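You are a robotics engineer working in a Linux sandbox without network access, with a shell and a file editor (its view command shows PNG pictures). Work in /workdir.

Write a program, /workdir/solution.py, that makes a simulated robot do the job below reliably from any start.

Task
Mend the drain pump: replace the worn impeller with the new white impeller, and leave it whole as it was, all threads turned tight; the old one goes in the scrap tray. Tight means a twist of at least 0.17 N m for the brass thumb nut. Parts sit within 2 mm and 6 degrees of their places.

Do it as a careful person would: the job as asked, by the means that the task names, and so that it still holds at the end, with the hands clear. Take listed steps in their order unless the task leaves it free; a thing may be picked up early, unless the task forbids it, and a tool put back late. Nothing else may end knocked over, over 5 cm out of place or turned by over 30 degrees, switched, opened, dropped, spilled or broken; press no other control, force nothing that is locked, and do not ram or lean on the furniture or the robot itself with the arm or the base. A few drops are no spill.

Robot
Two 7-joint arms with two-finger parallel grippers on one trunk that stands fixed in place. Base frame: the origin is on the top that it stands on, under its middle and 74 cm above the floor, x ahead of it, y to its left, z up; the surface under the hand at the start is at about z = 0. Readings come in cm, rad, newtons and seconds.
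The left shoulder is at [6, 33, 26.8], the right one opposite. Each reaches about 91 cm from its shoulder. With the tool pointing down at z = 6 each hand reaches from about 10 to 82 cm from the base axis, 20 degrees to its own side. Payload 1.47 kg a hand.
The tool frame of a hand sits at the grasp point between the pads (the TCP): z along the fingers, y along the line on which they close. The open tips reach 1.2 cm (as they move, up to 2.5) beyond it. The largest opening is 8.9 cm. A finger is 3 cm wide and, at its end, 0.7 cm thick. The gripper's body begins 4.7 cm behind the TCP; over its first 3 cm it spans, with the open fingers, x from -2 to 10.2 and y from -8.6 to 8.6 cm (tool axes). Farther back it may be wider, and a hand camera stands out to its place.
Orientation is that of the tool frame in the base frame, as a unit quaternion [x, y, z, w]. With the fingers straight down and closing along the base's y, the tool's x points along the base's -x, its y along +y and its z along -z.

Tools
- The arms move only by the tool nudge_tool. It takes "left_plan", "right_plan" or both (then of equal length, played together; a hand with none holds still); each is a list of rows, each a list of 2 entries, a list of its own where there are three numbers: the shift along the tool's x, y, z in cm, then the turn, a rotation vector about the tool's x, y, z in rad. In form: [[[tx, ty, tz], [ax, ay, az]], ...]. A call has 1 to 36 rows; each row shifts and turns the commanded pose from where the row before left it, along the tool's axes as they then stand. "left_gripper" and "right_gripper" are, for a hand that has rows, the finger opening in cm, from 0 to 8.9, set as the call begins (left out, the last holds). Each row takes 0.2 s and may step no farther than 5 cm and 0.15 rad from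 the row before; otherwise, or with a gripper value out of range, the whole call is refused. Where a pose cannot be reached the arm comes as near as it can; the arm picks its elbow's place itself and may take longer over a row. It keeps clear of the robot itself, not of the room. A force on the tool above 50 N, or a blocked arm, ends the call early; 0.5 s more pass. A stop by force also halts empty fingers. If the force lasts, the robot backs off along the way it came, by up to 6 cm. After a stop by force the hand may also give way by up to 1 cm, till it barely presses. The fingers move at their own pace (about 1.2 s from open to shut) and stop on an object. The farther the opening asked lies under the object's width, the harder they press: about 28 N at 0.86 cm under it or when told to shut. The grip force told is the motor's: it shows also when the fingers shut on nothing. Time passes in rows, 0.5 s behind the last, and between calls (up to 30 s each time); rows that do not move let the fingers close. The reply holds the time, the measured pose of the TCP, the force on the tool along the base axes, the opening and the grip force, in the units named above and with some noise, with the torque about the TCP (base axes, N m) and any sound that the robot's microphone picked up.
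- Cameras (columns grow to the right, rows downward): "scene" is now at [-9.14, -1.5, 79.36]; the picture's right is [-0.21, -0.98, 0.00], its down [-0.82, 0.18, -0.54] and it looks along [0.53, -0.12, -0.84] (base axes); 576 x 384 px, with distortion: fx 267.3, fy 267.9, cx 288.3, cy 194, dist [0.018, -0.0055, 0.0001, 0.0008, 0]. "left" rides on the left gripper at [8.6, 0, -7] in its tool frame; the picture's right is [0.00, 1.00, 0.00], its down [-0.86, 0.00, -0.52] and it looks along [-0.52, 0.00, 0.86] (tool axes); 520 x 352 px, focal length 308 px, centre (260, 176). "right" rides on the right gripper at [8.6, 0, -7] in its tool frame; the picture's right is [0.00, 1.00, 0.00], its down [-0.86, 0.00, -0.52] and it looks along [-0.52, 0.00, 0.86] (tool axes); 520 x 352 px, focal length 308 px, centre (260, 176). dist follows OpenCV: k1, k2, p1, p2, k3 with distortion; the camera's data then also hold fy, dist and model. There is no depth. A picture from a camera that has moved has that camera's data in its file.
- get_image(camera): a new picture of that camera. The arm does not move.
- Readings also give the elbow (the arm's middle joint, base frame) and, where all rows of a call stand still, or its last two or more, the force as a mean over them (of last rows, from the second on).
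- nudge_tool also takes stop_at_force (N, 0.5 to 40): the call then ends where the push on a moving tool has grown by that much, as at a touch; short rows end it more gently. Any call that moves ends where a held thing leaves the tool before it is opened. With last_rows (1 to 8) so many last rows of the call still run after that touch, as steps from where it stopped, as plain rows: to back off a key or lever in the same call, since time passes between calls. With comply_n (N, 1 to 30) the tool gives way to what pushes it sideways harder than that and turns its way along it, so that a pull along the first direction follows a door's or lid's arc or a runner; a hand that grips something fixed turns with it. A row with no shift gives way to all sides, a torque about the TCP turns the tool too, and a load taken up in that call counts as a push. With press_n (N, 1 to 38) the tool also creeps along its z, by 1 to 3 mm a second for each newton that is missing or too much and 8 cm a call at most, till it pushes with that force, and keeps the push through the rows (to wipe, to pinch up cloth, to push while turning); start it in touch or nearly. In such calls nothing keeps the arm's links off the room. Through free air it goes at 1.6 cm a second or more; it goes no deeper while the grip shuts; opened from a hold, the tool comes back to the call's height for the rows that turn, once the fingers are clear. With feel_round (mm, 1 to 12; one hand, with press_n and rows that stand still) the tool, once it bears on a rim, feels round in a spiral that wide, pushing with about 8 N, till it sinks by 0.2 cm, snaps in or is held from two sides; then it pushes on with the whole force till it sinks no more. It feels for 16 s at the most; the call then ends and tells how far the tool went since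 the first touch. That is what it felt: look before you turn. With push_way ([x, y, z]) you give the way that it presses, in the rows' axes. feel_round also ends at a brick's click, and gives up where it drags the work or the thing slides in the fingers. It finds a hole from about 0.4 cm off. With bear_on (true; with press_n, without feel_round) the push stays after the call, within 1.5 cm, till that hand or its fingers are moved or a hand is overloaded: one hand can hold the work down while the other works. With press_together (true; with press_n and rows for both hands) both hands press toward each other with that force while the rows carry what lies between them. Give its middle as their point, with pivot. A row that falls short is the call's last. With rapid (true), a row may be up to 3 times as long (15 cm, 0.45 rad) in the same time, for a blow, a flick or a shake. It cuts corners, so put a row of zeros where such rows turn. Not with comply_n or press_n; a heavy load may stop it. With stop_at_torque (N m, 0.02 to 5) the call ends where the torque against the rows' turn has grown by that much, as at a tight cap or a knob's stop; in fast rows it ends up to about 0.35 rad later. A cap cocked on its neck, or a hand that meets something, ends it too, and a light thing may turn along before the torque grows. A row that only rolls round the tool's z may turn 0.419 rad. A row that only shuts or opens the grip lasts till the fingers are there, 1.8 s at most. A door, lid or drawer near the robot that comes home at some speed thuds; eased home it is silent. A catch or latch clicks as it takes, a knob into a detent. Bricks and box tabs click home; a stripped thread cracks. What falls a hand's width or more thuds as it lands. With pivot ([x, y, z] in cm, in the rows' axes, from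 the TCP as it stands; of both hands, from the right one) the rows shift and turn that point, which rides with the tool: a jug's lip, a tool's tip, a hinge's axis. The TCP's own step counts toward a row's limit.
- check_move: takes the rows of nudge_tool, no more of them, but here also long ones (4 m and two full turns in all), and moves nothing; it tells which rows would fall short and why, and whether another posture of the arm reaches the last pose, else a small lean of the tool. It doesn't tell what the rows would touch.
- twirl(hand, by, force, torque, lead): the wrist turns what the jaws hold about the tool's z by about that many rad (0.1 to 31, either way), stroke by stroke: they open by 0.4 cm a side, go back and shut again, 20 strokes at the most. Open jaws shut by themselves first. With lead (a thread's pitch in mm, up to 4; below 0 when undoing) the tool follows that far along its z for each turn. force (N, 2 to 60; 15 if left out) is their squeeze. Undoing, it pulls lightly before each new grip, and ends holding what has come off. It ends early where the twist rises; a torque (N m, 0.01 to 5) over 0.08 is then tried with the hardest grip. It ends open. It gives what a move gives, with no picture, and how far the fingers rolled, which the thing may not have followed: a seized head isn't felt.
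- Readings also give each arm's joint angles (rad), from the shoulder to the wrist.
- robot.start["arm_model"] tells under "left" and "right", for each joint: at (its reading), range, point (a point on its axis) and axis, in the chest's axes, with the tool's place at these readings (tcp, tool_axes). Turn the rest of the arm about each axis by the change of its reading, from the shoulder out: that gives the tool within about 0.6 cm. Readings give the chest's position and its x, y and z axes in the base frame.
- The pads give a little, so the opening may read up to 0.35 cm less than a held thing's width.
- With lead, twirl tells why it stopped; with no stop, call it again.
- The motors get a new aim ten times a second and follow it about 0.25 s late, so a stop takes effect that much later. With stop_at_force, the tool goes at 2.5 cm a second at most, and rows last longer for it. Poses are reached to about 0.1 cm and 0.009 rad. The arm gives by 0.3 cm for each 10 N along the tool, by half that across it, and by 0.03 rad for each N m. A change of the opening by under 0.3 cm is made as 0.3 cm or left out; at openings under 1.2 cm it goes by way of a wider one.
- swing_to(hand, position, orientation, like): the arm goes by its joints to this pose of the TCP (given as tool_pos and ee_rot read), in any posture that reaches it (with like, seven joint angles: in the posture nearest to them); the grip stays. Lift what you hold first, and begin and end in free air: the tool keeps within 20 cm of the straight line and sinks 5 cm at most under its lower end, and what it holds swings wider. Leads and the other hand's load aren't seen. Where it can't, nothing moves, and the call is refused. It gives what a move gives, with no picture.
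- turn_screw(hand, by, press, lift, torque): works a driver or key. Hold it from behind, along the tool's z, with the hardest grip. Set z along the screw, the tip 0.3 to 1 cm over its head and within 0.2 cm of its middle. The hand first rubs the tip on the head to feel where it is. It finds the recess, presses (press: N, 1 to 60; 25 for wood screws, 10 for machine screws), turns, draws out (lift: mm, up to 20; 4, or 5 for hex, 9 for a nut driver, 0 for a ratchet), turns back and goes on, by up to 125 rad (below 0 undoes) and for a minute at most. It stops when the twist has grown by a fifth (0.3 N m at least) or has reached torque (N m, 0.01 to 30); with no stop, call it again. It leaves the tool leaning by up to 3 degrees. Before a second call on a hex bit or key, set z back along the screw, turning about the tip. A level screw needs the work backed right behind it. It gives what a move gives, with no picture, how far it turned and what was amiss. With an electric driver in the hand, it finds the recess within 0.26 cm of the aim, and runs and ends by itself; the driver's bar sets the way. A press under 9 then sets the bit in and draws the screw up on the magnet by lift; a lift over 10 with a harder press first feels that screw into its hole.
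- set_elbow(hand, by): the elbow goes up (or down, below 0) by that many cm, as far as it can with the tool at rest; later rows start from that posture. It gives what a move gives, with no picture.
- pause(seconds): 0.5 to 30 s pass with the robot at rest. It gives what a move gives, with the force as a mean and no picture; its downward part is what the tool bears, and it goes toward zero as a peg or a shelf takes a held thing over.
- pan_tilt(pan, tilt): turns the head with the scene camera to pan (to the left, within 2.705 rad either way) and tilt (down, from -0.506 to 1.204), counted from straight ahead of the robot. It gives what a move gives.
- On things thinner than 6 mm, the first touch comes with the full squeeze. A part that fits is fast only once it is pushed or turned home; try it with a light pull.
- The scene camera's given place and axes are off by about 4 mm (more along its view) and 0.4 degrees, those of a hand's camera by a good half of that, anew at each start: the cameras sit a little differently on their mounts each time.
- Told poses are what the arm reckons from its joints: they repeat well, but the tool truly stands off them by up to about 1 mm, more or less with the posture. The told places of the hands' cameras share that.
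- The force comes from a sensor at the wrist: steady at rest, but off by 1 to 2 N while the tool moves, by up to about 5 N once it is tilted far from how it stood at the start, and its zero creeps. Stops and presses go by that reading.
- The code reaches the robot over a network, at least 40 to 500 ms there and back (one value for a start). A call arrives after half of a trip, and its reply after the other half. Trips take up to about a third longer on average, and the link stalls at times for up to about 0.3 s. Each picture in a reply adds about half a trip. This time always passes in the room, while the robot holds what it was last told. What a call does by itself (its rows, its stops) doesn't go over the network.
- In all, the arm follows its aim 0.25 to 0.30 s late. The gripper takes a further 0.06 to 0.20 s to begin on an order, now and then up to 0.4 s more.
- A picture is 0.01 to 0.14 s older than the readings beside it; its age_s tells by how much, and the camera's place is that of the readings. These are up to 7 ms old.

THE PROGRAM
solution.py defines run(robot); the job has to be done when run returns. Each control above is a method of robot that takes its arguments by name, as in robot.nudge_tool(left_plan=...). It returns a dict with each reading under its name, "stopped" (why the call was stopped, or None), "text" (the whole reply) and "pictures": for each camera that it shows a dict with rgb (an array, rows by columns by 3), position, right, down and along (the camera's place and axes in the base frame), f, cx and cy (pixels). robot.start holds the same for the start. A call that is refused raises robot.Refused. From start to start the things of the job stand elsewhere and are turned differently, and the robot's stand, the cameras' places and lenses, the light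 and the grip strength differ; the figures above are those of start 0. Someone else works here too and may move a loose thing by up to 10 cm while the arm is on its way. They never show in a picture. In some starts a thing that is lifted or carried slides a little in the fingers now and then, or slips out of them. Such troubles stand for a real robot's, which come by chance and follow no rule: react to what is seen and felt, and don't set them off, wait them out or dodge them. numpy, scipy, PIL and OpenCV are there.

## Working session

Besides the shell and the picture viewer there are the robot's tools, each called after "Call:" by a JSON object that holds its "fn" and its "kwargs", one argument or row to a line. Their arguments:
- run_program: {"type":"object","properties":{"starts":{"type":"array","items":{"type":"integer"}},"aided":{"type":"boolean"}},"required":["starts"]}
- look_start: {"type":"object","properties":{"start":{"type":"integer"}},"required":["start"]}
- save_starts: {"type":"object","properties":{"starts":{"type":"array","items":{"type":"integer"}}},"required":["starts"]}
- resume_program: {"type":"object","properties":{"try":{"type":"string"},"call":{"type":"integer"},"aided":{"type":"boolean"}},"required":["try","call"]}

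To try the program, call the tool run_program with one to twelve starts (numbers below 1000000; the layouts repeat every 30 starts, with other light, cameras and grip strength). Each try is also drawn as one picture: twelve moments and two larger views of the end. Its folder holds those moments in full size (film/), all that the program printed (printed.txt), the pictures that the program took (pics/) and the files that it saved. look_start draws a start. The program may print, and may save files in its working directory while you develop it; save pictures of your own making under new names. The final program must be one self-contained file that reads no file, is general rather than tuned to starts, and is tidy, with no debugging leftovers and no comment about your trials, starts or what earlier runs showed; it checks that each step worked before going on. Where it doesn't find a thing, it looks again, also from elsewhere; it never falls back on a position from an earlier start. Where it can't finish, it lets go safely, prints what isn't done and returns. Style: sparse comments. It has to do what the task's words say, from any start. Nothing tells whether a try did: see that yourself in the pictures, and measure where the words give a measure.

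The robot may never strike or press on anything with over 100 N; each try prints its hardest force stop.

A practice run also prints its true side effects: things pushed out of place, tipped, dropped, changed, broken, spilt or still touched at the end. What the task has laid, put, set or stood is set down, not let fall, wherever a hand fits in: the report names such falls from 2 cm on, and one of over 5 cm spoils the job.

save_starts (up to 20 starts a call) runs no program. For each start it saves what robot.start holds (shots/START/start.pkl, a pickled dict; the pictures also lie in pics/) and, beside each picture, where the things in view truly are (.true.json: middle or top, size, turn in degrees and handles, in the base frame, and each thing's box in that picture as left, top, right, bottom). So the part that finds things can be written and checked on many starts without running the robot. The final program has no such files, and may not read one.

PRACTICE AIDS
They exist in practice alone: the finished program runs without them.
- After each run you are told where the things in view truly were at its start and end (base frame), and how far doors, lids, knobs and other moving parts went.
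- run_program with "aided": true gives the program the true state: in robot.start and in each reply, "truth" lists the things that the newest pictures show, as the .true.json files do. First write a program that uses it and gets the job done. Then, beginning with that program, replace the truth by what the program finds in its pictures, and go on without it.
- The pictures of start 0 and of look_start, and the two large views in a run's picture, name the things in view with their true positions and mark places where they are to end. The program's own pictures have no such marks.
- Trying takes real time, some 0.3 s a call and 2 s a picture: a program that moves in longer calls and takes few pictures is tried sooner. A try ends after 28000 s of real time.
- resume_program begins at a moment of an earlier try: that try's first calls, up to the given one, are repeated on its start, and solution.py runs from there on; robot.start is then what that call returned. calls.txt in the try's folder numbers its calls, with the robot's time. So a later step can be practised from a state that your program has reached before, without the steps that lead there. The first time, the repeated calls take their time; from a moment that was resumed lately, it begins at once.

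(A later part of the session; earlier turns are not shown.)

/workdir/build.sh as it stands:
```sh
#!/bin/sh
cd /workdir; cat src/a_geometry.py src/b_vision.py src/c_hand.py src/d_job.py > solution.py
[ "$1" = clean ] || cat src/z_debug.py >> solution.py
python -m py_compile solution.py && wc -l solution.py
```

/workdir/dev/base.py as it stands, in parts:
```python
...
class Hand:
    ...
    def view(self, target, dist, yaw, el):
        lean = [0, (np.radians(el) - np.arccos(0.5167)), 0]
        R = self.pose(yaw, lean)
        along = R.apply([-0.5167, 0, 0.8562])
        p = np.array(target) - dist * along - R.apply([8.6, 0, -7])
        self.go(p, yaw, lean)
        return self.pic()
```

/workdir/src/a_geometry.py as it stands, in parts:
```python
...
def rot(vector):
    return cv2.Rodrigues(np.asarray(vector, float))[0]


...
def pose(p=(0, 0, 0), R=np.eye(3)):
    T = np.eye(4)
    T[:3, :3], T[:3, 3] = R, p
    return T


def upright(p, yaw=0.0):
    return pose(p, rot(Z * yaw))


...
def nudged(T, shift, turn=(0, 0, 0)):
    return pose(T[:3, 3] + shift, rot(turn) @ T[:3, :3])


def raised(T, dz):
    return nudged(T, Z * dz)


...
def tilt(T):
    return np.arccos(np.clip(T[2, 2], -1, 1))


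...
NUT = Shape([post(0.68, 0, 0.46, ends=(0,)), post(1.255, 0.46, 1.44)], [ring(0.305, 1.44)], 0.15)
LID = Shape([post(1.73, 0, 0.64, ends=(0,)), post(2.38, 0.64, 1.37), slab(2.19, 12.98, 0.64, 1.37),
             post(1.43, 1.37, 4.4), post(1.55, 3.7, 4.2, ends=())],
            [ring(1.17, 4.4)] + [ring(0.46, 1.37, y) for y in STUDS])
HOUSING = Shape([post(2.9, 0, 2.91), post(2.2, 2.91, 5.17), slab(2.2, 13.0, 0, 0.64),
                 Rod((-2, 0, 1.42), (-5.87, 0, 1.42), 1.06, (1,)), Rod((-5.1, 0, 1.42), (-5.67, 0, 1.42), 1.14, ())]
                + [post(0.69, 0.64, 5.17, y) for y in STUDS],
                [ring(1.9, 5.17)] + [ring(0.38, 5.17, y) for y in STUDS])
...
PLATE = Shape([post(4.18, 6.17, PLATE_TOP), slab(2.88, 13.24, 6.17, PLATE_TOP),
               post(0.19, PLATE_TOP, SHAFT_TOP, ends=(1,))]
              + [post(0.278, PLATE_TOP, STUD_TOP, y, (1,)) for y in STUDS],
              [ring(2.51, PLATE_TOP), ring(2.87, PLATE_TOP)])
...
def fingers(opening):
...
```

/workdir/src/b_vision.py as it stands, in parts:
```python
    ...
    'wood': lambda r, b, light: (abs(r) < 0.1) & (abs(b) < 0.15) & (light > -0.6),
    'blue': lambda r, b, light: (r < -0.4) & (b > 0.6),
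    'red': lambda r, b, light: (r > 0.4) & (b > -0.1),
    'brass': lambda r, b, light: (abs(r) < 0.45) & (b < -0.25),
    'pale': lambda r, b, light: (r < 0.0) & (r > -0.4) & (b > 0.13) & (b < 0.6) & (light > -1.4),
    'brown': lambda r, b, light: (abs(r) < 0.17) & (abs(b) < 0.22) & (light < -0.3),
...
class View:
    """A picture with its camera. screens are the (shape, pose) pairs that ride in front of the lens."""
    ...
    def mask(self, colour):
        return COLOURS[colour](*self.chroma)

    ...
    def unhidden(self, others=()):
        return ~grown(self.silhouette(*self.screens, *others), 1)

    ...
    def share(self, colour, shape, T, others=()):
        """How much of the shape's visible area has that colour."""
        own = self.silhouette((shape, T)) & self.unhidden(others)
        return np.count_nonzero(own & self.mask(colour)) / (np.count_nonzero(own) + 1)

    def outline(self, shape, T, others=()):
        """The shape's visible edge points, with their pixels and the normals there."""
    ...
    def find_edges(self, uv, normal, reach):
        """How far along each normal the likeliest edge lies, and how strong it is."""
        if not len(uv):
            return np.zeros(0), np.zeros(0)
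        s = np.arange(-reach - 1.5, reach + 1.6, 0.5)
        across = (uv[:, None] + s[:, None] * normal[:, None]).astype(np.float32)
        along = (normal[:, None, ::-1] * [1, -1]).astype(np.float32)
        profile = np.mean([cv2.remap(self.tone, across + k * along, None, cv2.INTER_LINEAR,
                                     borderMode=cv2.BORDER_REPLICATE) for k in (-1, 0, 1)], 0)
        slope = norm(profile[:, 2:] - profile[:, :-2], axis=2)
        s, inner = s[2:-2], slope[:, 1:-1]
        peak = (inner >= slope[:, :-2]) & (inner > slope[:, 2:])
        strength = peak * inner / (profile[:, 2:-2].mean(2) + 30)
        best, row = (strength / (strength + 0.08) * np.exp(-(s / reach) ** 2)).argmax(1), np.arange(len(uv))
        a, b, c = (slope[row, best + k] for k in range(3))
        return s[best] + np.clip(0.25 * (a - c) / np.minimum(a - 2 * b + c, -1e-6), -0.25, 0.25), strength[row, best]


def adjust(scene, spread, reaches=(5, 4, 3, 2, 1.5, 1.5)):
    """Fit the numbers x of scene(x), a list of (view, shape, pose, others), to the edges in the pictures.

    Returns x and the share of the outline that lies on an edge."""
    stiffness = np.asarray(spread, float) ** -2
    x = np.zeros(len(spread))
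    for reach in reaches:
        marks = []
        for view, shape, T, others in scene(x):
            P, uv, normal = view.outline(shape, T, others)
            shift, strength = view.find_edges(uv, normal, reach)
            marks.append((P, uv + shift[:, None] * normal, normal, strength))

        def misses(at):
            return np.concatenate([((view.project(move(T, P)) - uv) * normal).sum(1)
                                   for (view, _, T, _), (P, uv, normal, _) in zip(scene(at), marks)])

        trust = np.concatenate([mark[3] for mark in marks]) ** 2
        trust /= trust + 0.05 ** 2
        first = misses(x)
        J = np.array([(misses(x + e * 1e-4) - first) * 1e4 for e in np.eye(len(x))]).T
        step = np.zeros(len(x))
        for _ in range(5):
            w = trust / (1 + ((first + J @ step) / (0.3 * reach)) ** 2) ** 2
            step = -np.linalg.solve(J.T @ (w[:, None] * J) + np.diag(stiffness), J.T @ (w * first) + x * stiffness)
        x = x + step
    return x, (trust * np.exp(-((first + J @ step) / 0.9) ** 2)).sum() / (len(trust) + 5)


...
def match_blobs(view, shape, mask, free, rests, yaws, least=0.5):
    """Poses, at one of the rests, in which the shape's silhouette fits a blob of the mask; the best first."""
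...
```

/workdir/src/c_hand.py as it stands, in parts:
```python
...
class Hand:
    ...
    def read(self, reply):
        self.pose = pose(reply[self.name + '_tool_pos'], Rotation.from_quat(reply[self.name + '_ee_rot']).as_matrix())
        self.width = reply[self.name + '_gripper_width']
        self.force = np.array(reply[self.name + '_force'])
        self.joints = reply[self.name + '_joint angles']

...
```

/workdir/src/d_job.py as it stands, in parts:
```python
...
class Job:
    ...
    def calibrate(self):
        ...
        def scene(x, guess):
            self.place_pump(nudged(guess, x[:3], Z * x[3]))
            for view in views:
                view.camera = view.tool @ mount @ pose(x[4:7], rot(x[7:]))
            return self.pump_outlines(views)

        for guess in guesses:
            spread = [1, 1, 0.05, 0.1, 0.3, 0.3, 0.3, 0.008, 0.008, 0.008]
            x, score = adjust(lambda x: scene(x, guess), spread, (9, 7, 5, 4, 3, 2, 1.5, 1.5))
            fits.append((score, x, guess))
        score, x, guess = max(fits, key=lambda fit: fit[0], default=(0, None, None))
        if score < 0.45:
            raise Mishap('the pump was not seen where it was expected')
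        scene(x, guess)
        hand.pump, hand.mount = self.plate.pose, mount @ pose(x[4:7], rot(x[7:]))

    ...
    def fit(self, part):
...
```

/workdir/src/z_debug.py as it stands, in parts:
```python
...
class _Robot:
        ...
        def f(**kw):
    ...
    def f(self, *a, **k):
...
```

```bash
cd /workdir; head -40 runs/020_start1/trace.txt | cut -c1-260
```

```text
== survey 
#1 nudge l n27  t6 p[21.98, 63.95, 37.91] y2.20 l[0.0, 0.0] F[-0.2, -0.1, 0.0] w8.88 g0.1 j7 -1.723 
#2 nudge r n20  t11 p[21.97, -64.02, 37.92] y4.09 l[-0.0, 0.0] F[0.3, 0.2, 0.1] w8.88 g0.1 j7 -1.478 
#3 pan_tilt {'pan': 0.0, 'tilt': 1.0}
#4 get_image {'camera': 'scene'}
   sightings scrap tray ['[36.01, -38.4, 0.0] yaw 123.7 tilt 0.0', '[35.95, -38.33, 0.0] yaw 123.0 tilt 0.0']
   sightings white impeller ['[23.98, 12.51, 0.0] yaw 20.8 tilt 0.0', '[23.93, 12.49, 0.0] yaw 67.5 tilt 0.0']
== calibrate 
#5 nudge r n29 {'right_gripper': 7.0} t20 p[36.89, -4.87, 22.88] y0.14 l[0.0, 0.01] F[0.3, 0.1, -0.1] w7.0 g0.2 j7 -2.428 
#6 get_image {'camera': 'right'}
#7 nudge r n14 {'right_gripper': 7.0} t24 p[36.92, -4.91, 23.02] y-1.36 l[0.0, 0.01] F[-0.1, 0.2, 0.2] w7.0 g0.1 j7 -0.956 
#8 get_image {'camera': 'right'}
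#9 nudge r n14 {'right_gripper': 7.0} t28 p[36.96, -4.93, 23.0] y3.42 l[-0.0, -0.0] F[0.1, 0.0, 0.1] w7.0 g0.1 j7 0.513 
#10 get_image {'camera': 'right'}
#11 nudge r n14 {'right_gripper': 7.0} t32 p[36.9, -4.91, 23.0] y1.92 l[-0.0, -0.0] F[-0.2, -0.1, 0.0] w7.0 g0.1 j7 1.995 
#12 get_image {'camera': 'right'}
     adjust 0.38 [-0.156, 0.103, -0.001, -0.02, 0.083, 0.041, 0.008, 0.002, 0.001, 0.0]
     adjust 0.36 [-0.157, 0.11, -0.001, -0.021, 0.074, 0.044, 0.014, 0.002, 0.002, 0.0]
     adjust 0.35 [0.042, 0.223, 0.0, 0.013, -0.015, 0.02, 0.028, 0.002, 0.002, 0.001]
     adjust 0.36 [0.055, 0.236, 0.001, 0.014, -0.005, -0.01, 0.022, 0.001, 0.003, 0.002]
!! calibrate: the pump was not seen where it was expected 
   sightings scrap tray ['[36.01, -38.4, 0.0] yaw 123.7 tilt 0.0', '[35.95, -38.33, 0.0] yaw 123.0 tilt 0.0']
   sightings white impeller ['[23.98, 12.51, 0.0] yaw 20.8 tilt 0.0', '[23.93, 12.49, 0.0] yaw 67.5 tilt 0.0']
== calibrate 
#13 nudge r n3 {'right_gripper': 7.0} t36 p[37.22, -5.09, 23.01] y1.92 l[-0.0, -0.0] F[-0.1, 0.0, 0.1] w7.0 g0.0 j7 1.993 
#14 get_image {'camera': 'right'}
#15 nudge r n14 {'right_gripper': 7.0} t40 p[37.22, -5.08, 23.0] y3.41 l[-0.0, -0.0] F[0.1, -0.1, 0.0] w7.0 g0.1 j7 0.511 
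#16 get_image {'camera': 'right'}
#17 nudge r n14 {'right_gripper': 7.0} t44 p[37.19, -5.13, 23.01] y-1.37 l[-0.0, -0.0] F[0.0, -0.3, -0.1] w7.0 g0.1 j7 -0.96 
#18 get_image {'camera': 'right'}
#19 nudge r n14 {'right_gripper': 7.0} t48 p[37.2, -5.07, 23.0] y0.13 l[0.0, -0.0] F[0.1, 0.0, -0.2] w7.0 g0.0 j7 -2.431 
#20 get_image {'camera': 'right'}
     adjust 0.38 [-0.136, 0.023, 0.001, 0.043, 0.148, 0.026, 0.028, 0.004, 0.001, -0.0]
     adjust 0.36 [-0.136, 0.023, 0.001, 0.043, 0.147, 0.022, 0.031, 0.004, 0.001, -0.0]
     adjust 0.34 [0.035, 0.15, 0.001, 0.012, -0.028, 0.055, 0.056, 0.003, 0.002, 0.002]
     adjust 0.34 [0.006, 0.131, 0.001, 0.011, -0.048, 0.053, 0.082, 0.002, 0.001, 0.001]
!! calibrate: the pump was not seen where it was expected 
#21 nudge r n29  t57 p[21.84, -63.97, 38.03] y4.08 l[-0.0, 0.0] F[0.2, 0.2, -0.1] w7.0 g0.0 j7 -1.477 
#22 pan_tilt {'pan': 0.35, 'tilt': 0.9}
#23 get_image {'camera': 'scene'}
```

```bash
cd /workdir; cat > dev/off.py <<'E'
import sys,json,re,glob
exec(''.join(open(f'/workdir/src/{n}.py').read() for n in ('a_geometry','b_vision','c_hand','d_job')))
_a = np.array([-0.5173, 0, 0.8558]); MOUNT = pose((8.58, 0, -7.055), np.c_[Y, np.cross(_a, Y), _a])
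def load(path, width=None):
    p=json.load(open(path+'.json')); p['rgb']=cv2.imread(path+'.png')[...,::-1]; v=View(p); v.rgb=p['rgb']
    if width is not None: v.tool=v.camera@inv(MOUNT); v.screens=[(fingers(width),v.tool)]
    return v
def draw(view, items, box=None, sc=2):
    im = cv2.resize(np.ascontiguousarray(view.rgb), None, fx=sc, fy=sc, interpolation=cv2.INTER_CUBIC); U=[np.zeros((0,2))]
    for k, (s, T) in enumerate(items):
        P, uv, n = view.outline(s, T, [it for j, it in enumerate(items) if j != k]); U.append(uv)
        for u in uv: cv2.circle(im, tuple(np.round((u + 0.5) * sc - 0.5).astype(int)), 1, (0, 255, 0), -1)
    U=np.vstack(U)
    if box and len(U): im = cv2.getRectSubPix(im, box, tuple(map(float, (U.min(0) + U.max(0)) / 2 * sc)))
    return im
def save(path, ims, cols):
    h = max(i.shape[0] for i in ims); w = max(i.shape[1] for i in ims)
    M = np.zeros((h * ((len(ims) + cols - 1) // cols), w * cols, 3), np.uint8)
    for k, i in enumerate(ims): M[k // cols * h:][:i.shape[0], k % cols * w:][:, :i.shape[1]] = i
    cv2.imwrite(path, M[..., ::-1])
def ps(T): return f'{np.round(T[:3,3],2)} yaw {np.degrees(np.arctan2(T[1,0],T[0,0])):.1f} tilt {np.degrees(tilt(T)):.1f}'
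E
ls runs/020_start1/pics | head -20 | tr '\n' ' '; cat > dev/t6.py <<'E'
exec(open('dev/off.py').read())
V=[load(f[:-4],7.0) for f in sorted(glob.glob('runs/020_start1/pics/0*_right.png'))[1:5]]
P=pose((36.8,-5,0)); it=[(PLATE,P),(HOUSING,raised(P,6.8)),(LID,raised(P,11.4)),(NUT,nudged(P,(0,5.4,12.8))),(NUT,nudged(P,(0,-5.4,12.8)))]
for v in V:
    print([(round(a,2),ps(T)) for a,T in match_blobs(v,LID,v.mask('blue'),v.unhidden(),[pose(Z*11.4)],np.arange(8)*np.pi/8,0.35)[:2]])
save('v/a.png',[draw(v,it,(600,500)) for v in V],2)
E
python dev/t6.py
```

```text
000_left.json 000_left.png 000_right.json 000_right.png 000_scene.json 000_scene.png 006_scene.json 006_scene.png 009_right.json 009_right.png 011_right.json 011_right.png 014_right.json 014_right.png 016_right.json 016_right.png 019_right.json 019_right.png 021_right.json 021_right.png [(np.float64(0.68), '[37.16 -5.35 11.4 ] yaw 1.0 tilt 0.0'), (np.float64(0.68), '[37.07 -5.2  11.4 ] yaw -1.7 tilt 0.0')]
[(np.float64(0.6), '[36.47 -5.47 11.4 ] yaw 0.2 tilt 0.0'), (np.float64(0.6), '[36.46 -5.44 11.4 ] yaw -0.9 tilt 0.0')]
[]
[(np.float64(0.56), '[36.94 -4.51 11.4 ] yaw 0.9 tilt 0.0'), (np.float64(0.56), '[36.93 -4.51 11.4 ] yaw 1.0 tilt 0.0')]
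```

View /workdir/v/a.png

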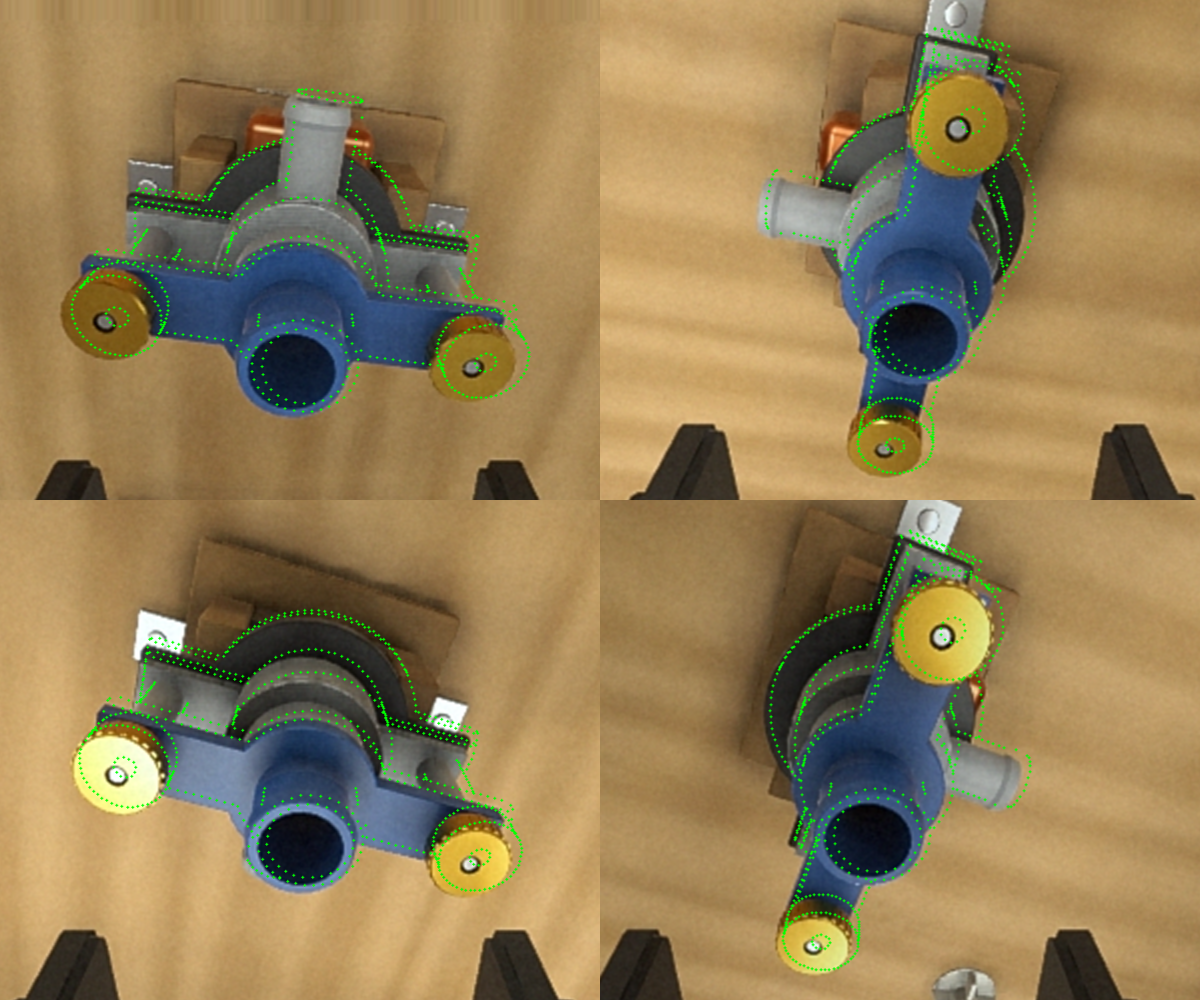

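```bash
cd /workdir; python - <<'E'
s=open('src/b_vision.py').read()
s=s.replace('''        """How far along each normal the likeliest edge lies, and how strong it is."""''','''        """How far along each normal the likeliest edge lies, and how strong it is.

        Over a long reach the outline is shifted as a whole."""''')
old=s[s.index("        peak = (inner >="):s.index("        a, b, c = (slope[row")]
new='''        row = np.arange(len(uv))
        strength = inner / (profile[:, 2:-2].mean(2) + 30)
        if reach > 5:
            grid = np.mgrid[-reach:reach + 1, -reach:reach + 1].reshape(2, -1).T
            shifts = grid[norm(grid, axis=1) <= reach] @ normal.T
            index = np.round((shifts - s[0]) * 2).astype(int)
            best = (strength / (strength + 0.08))[row, index].sum(1).argmax()
            return shifts[best], strength[row, index[best]]
        strength *= (inner >= slope[:, :-2]) & (inner > slope[:, 2:])
        best = (strength / (strength + 0.08) * np.exp(-(s / reach) ** 2)).argmax(1)
'''
s=s.replace(old,new)
s=s.replace("reaches=(5, 4, 3, 2, 1.5, 1.5)","reaches=(8, 4, 3, 2, 1.5, 1.5)")
s=s.replace("(r < -0.4) & (b > 0.6)","(r < -0.33) & (b > 0.55)").replace("(abs(r) < 0.45) & (b < -0.25)","(r < 0.45) & ((b < -0.3) | (b + r < -0.15))").replace("(r > -0.4) & (b > 0.13) & (b < 0.6)","(r > -0.36) & (b > 0.13) & (b < 0.6)")
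open('src/b_vision.py','w').write(s)
s=open('src/d_job.py').read()
s=s.replace("(9, 7, 5, 4, 3, 2, 1.5, 1.5)","(18, 8, 4, 3, 2, 1.5, 1.5)")
open('src/d_job.py','w').write(s)
E
cat >> dev/t6.py <<'E'
told=[v.camera for v in V]
for g in (upright((37.16,-5.35,0),0.02),upright((36.4,-5.5,0),-0.05),upright((37.16,-5.35,0),3.16)):
    def scene(x):
        G=nudged(g,x[:3],Z*x[3]); I=[(s,G@inv(P)@T) for s,T in it]
        for v,t in zip(V,told): v.camera=t@pose(x[4:7],rot(x[7:]))
        return [(v,s,T,[o for j,o in enumerate(I) if j!=k]) for v in V for k,(s,T) in enumerate(I)]
    x,sc=adjust(scene,[1, 1, 0.05, 0.1, 0.3, 0.3, 0.3, 0.008, 0.008, 0.008],(18, 8, 4, 3, 2, 1.5, 1.5)); print(sc,ps(nudged(g,x[:3],Z*x[3])),np.round(x[4:],3))
E
python dev/t6.py; ./build.sh
```

```text
[(np.float64(0.72), '[37.03 -5.31 11.4 ] yaw 0.0 tilt 0.0'), (np.float64(0.72), '[37.02 -5.36 11.4 ] yaw 0.2 tilt 0.0')]
[(np.float64(0.63), '[36.45 -5.37 11.4 ] yaw 179.8 tilt 0.0'), (np.float64(0.63), '[36.46 -5.33 11.4 ] yaw -0.9 tilt 0.0')]
[(np.float64(0.59), '[36.47 -4.95 11.4 ] yaw -0.9 tilt 0.0'), (np.float64(0.59), '[36.43 -4.79 11.4 ] yaw -1.6 tilt 0.0')]
[(np.float64(0.62), '[36.99 -4.6  11.4 ] yaw 0.2 tilt 0.0'), (np.float64(0.62), '[37.01 -4.6  11.4 ] yaw 0.0 tilt 0.0')]
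0.666972824113592 [36.76 -5.04  0.  ] yaw 0.0 tilt 0.0 [ 0.274 -0.111 -0.072  0.003  0.003 -0.001]
0.6673672989496038 [36.76 -5.04  0.  ] yaw 0.0 tilt 0.0 [ 0.277 -0.11  -0.071  0.003  0.003 -0.001]
0.6381317797157323 [36.76 -5.04  0.  ] yaw -180.0 tilt 0.0 [ 0.273 -0.098 -0.067  0.004  0.003 -0.001]
1190 solution.py
```

```bash
cd /workdir; python - <<'E'
s=open('src/d_job.py').read()
s=s.replace('''            fits.append((score, x, guess))
        score, x, guess = max(fits, key=lambda fit: fit[0], default=(0, None, None))
''','''            outlet = [view.share('pale', shape, T, others) for view, shape, T, others in scene(x, guess)
                      if shape is HOUSING]
            fits.append((score + 0.25 * sum(outlet), score, x, guess))
        _, score, x, guess = max(fits, key=lambda fit: fit[0], default=(0, 0, None, None))
''')
open('src/d_job.py','w').write(s)
E
./build.sh
```

```text
1192 solution.py
```

Call:
{"fn": "run_program", "kwargs": {
  "starts": [1],
  "aided": true
}}

```text
start 1: the program ran to its end; ended at 705 s after 156 calls; force stops 0; side effects: none; picture: runs/021_start1/film.png
truly, at the start (base frame, cm): white impeller middle [23.6, 12.8, 1.2], turned 99.0 degrees; pump housing middle [35.3, -5.0, 9.4], turned -90.0 degrees; inlet lid middle [36.8, -5.0, 13.6], turned -90.0 degrees; brass thumb nut middle [36.8, 0.4, 13.5], turned -90.0 degrees; brass thumb nut middle [36.8, -10.4, 13.5], turned -90.0 degrees; scrap tray inside top [35.7, -38.3, 0.3], turned -57.0 degrees; scrap tray middle [35.7, -38.3, 1.4], turned -57.0 degrees; leaflet middle [66.6, 6.5, 13.3], turned -89.0 degrees
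truly, at the end (base frame, cm): white impeller middle [23.6, 12.8, 1.2], turned 99.0 degrees; pump housing middle [46.0, -20.5, 2.6], turned -180.0 degrees; inlet lid middle [46.0, 12.0, 2.2], turned -90.0 degrees; brass thumb nut middle [22.0, -4.0, 0.8], turned -56.0 degrees; brass thumb nut middle [34.2, 12.2, 0.8], turned 150.0 degrees; worn impeller middle [36.8, -5.0, 8.0], turned -90.0 degrees; scrap tray inside top [35.7, -38.3, 0.3], turned -57.0 degrees
Trying again: the housing has moved.
Trying again: neither hand can get at the worn impeller.
Trying again: neither hand can get at the worn impeller.
Trying again: neither hand can get at the worn impeller.
Trying again: neither hand can get at the worn impeller.
Trying again: neither hand can get at the worn impeller.
Trying again: neither hand can get at the worn impeller.
Stopped: the worn impeller kept failing. Not done: put the worn impeller in the scrap tray; fit the white impeller; fit the housing; fit the lid; fit the first thumb nut; fit the second thumb nut.
cpu 7
```

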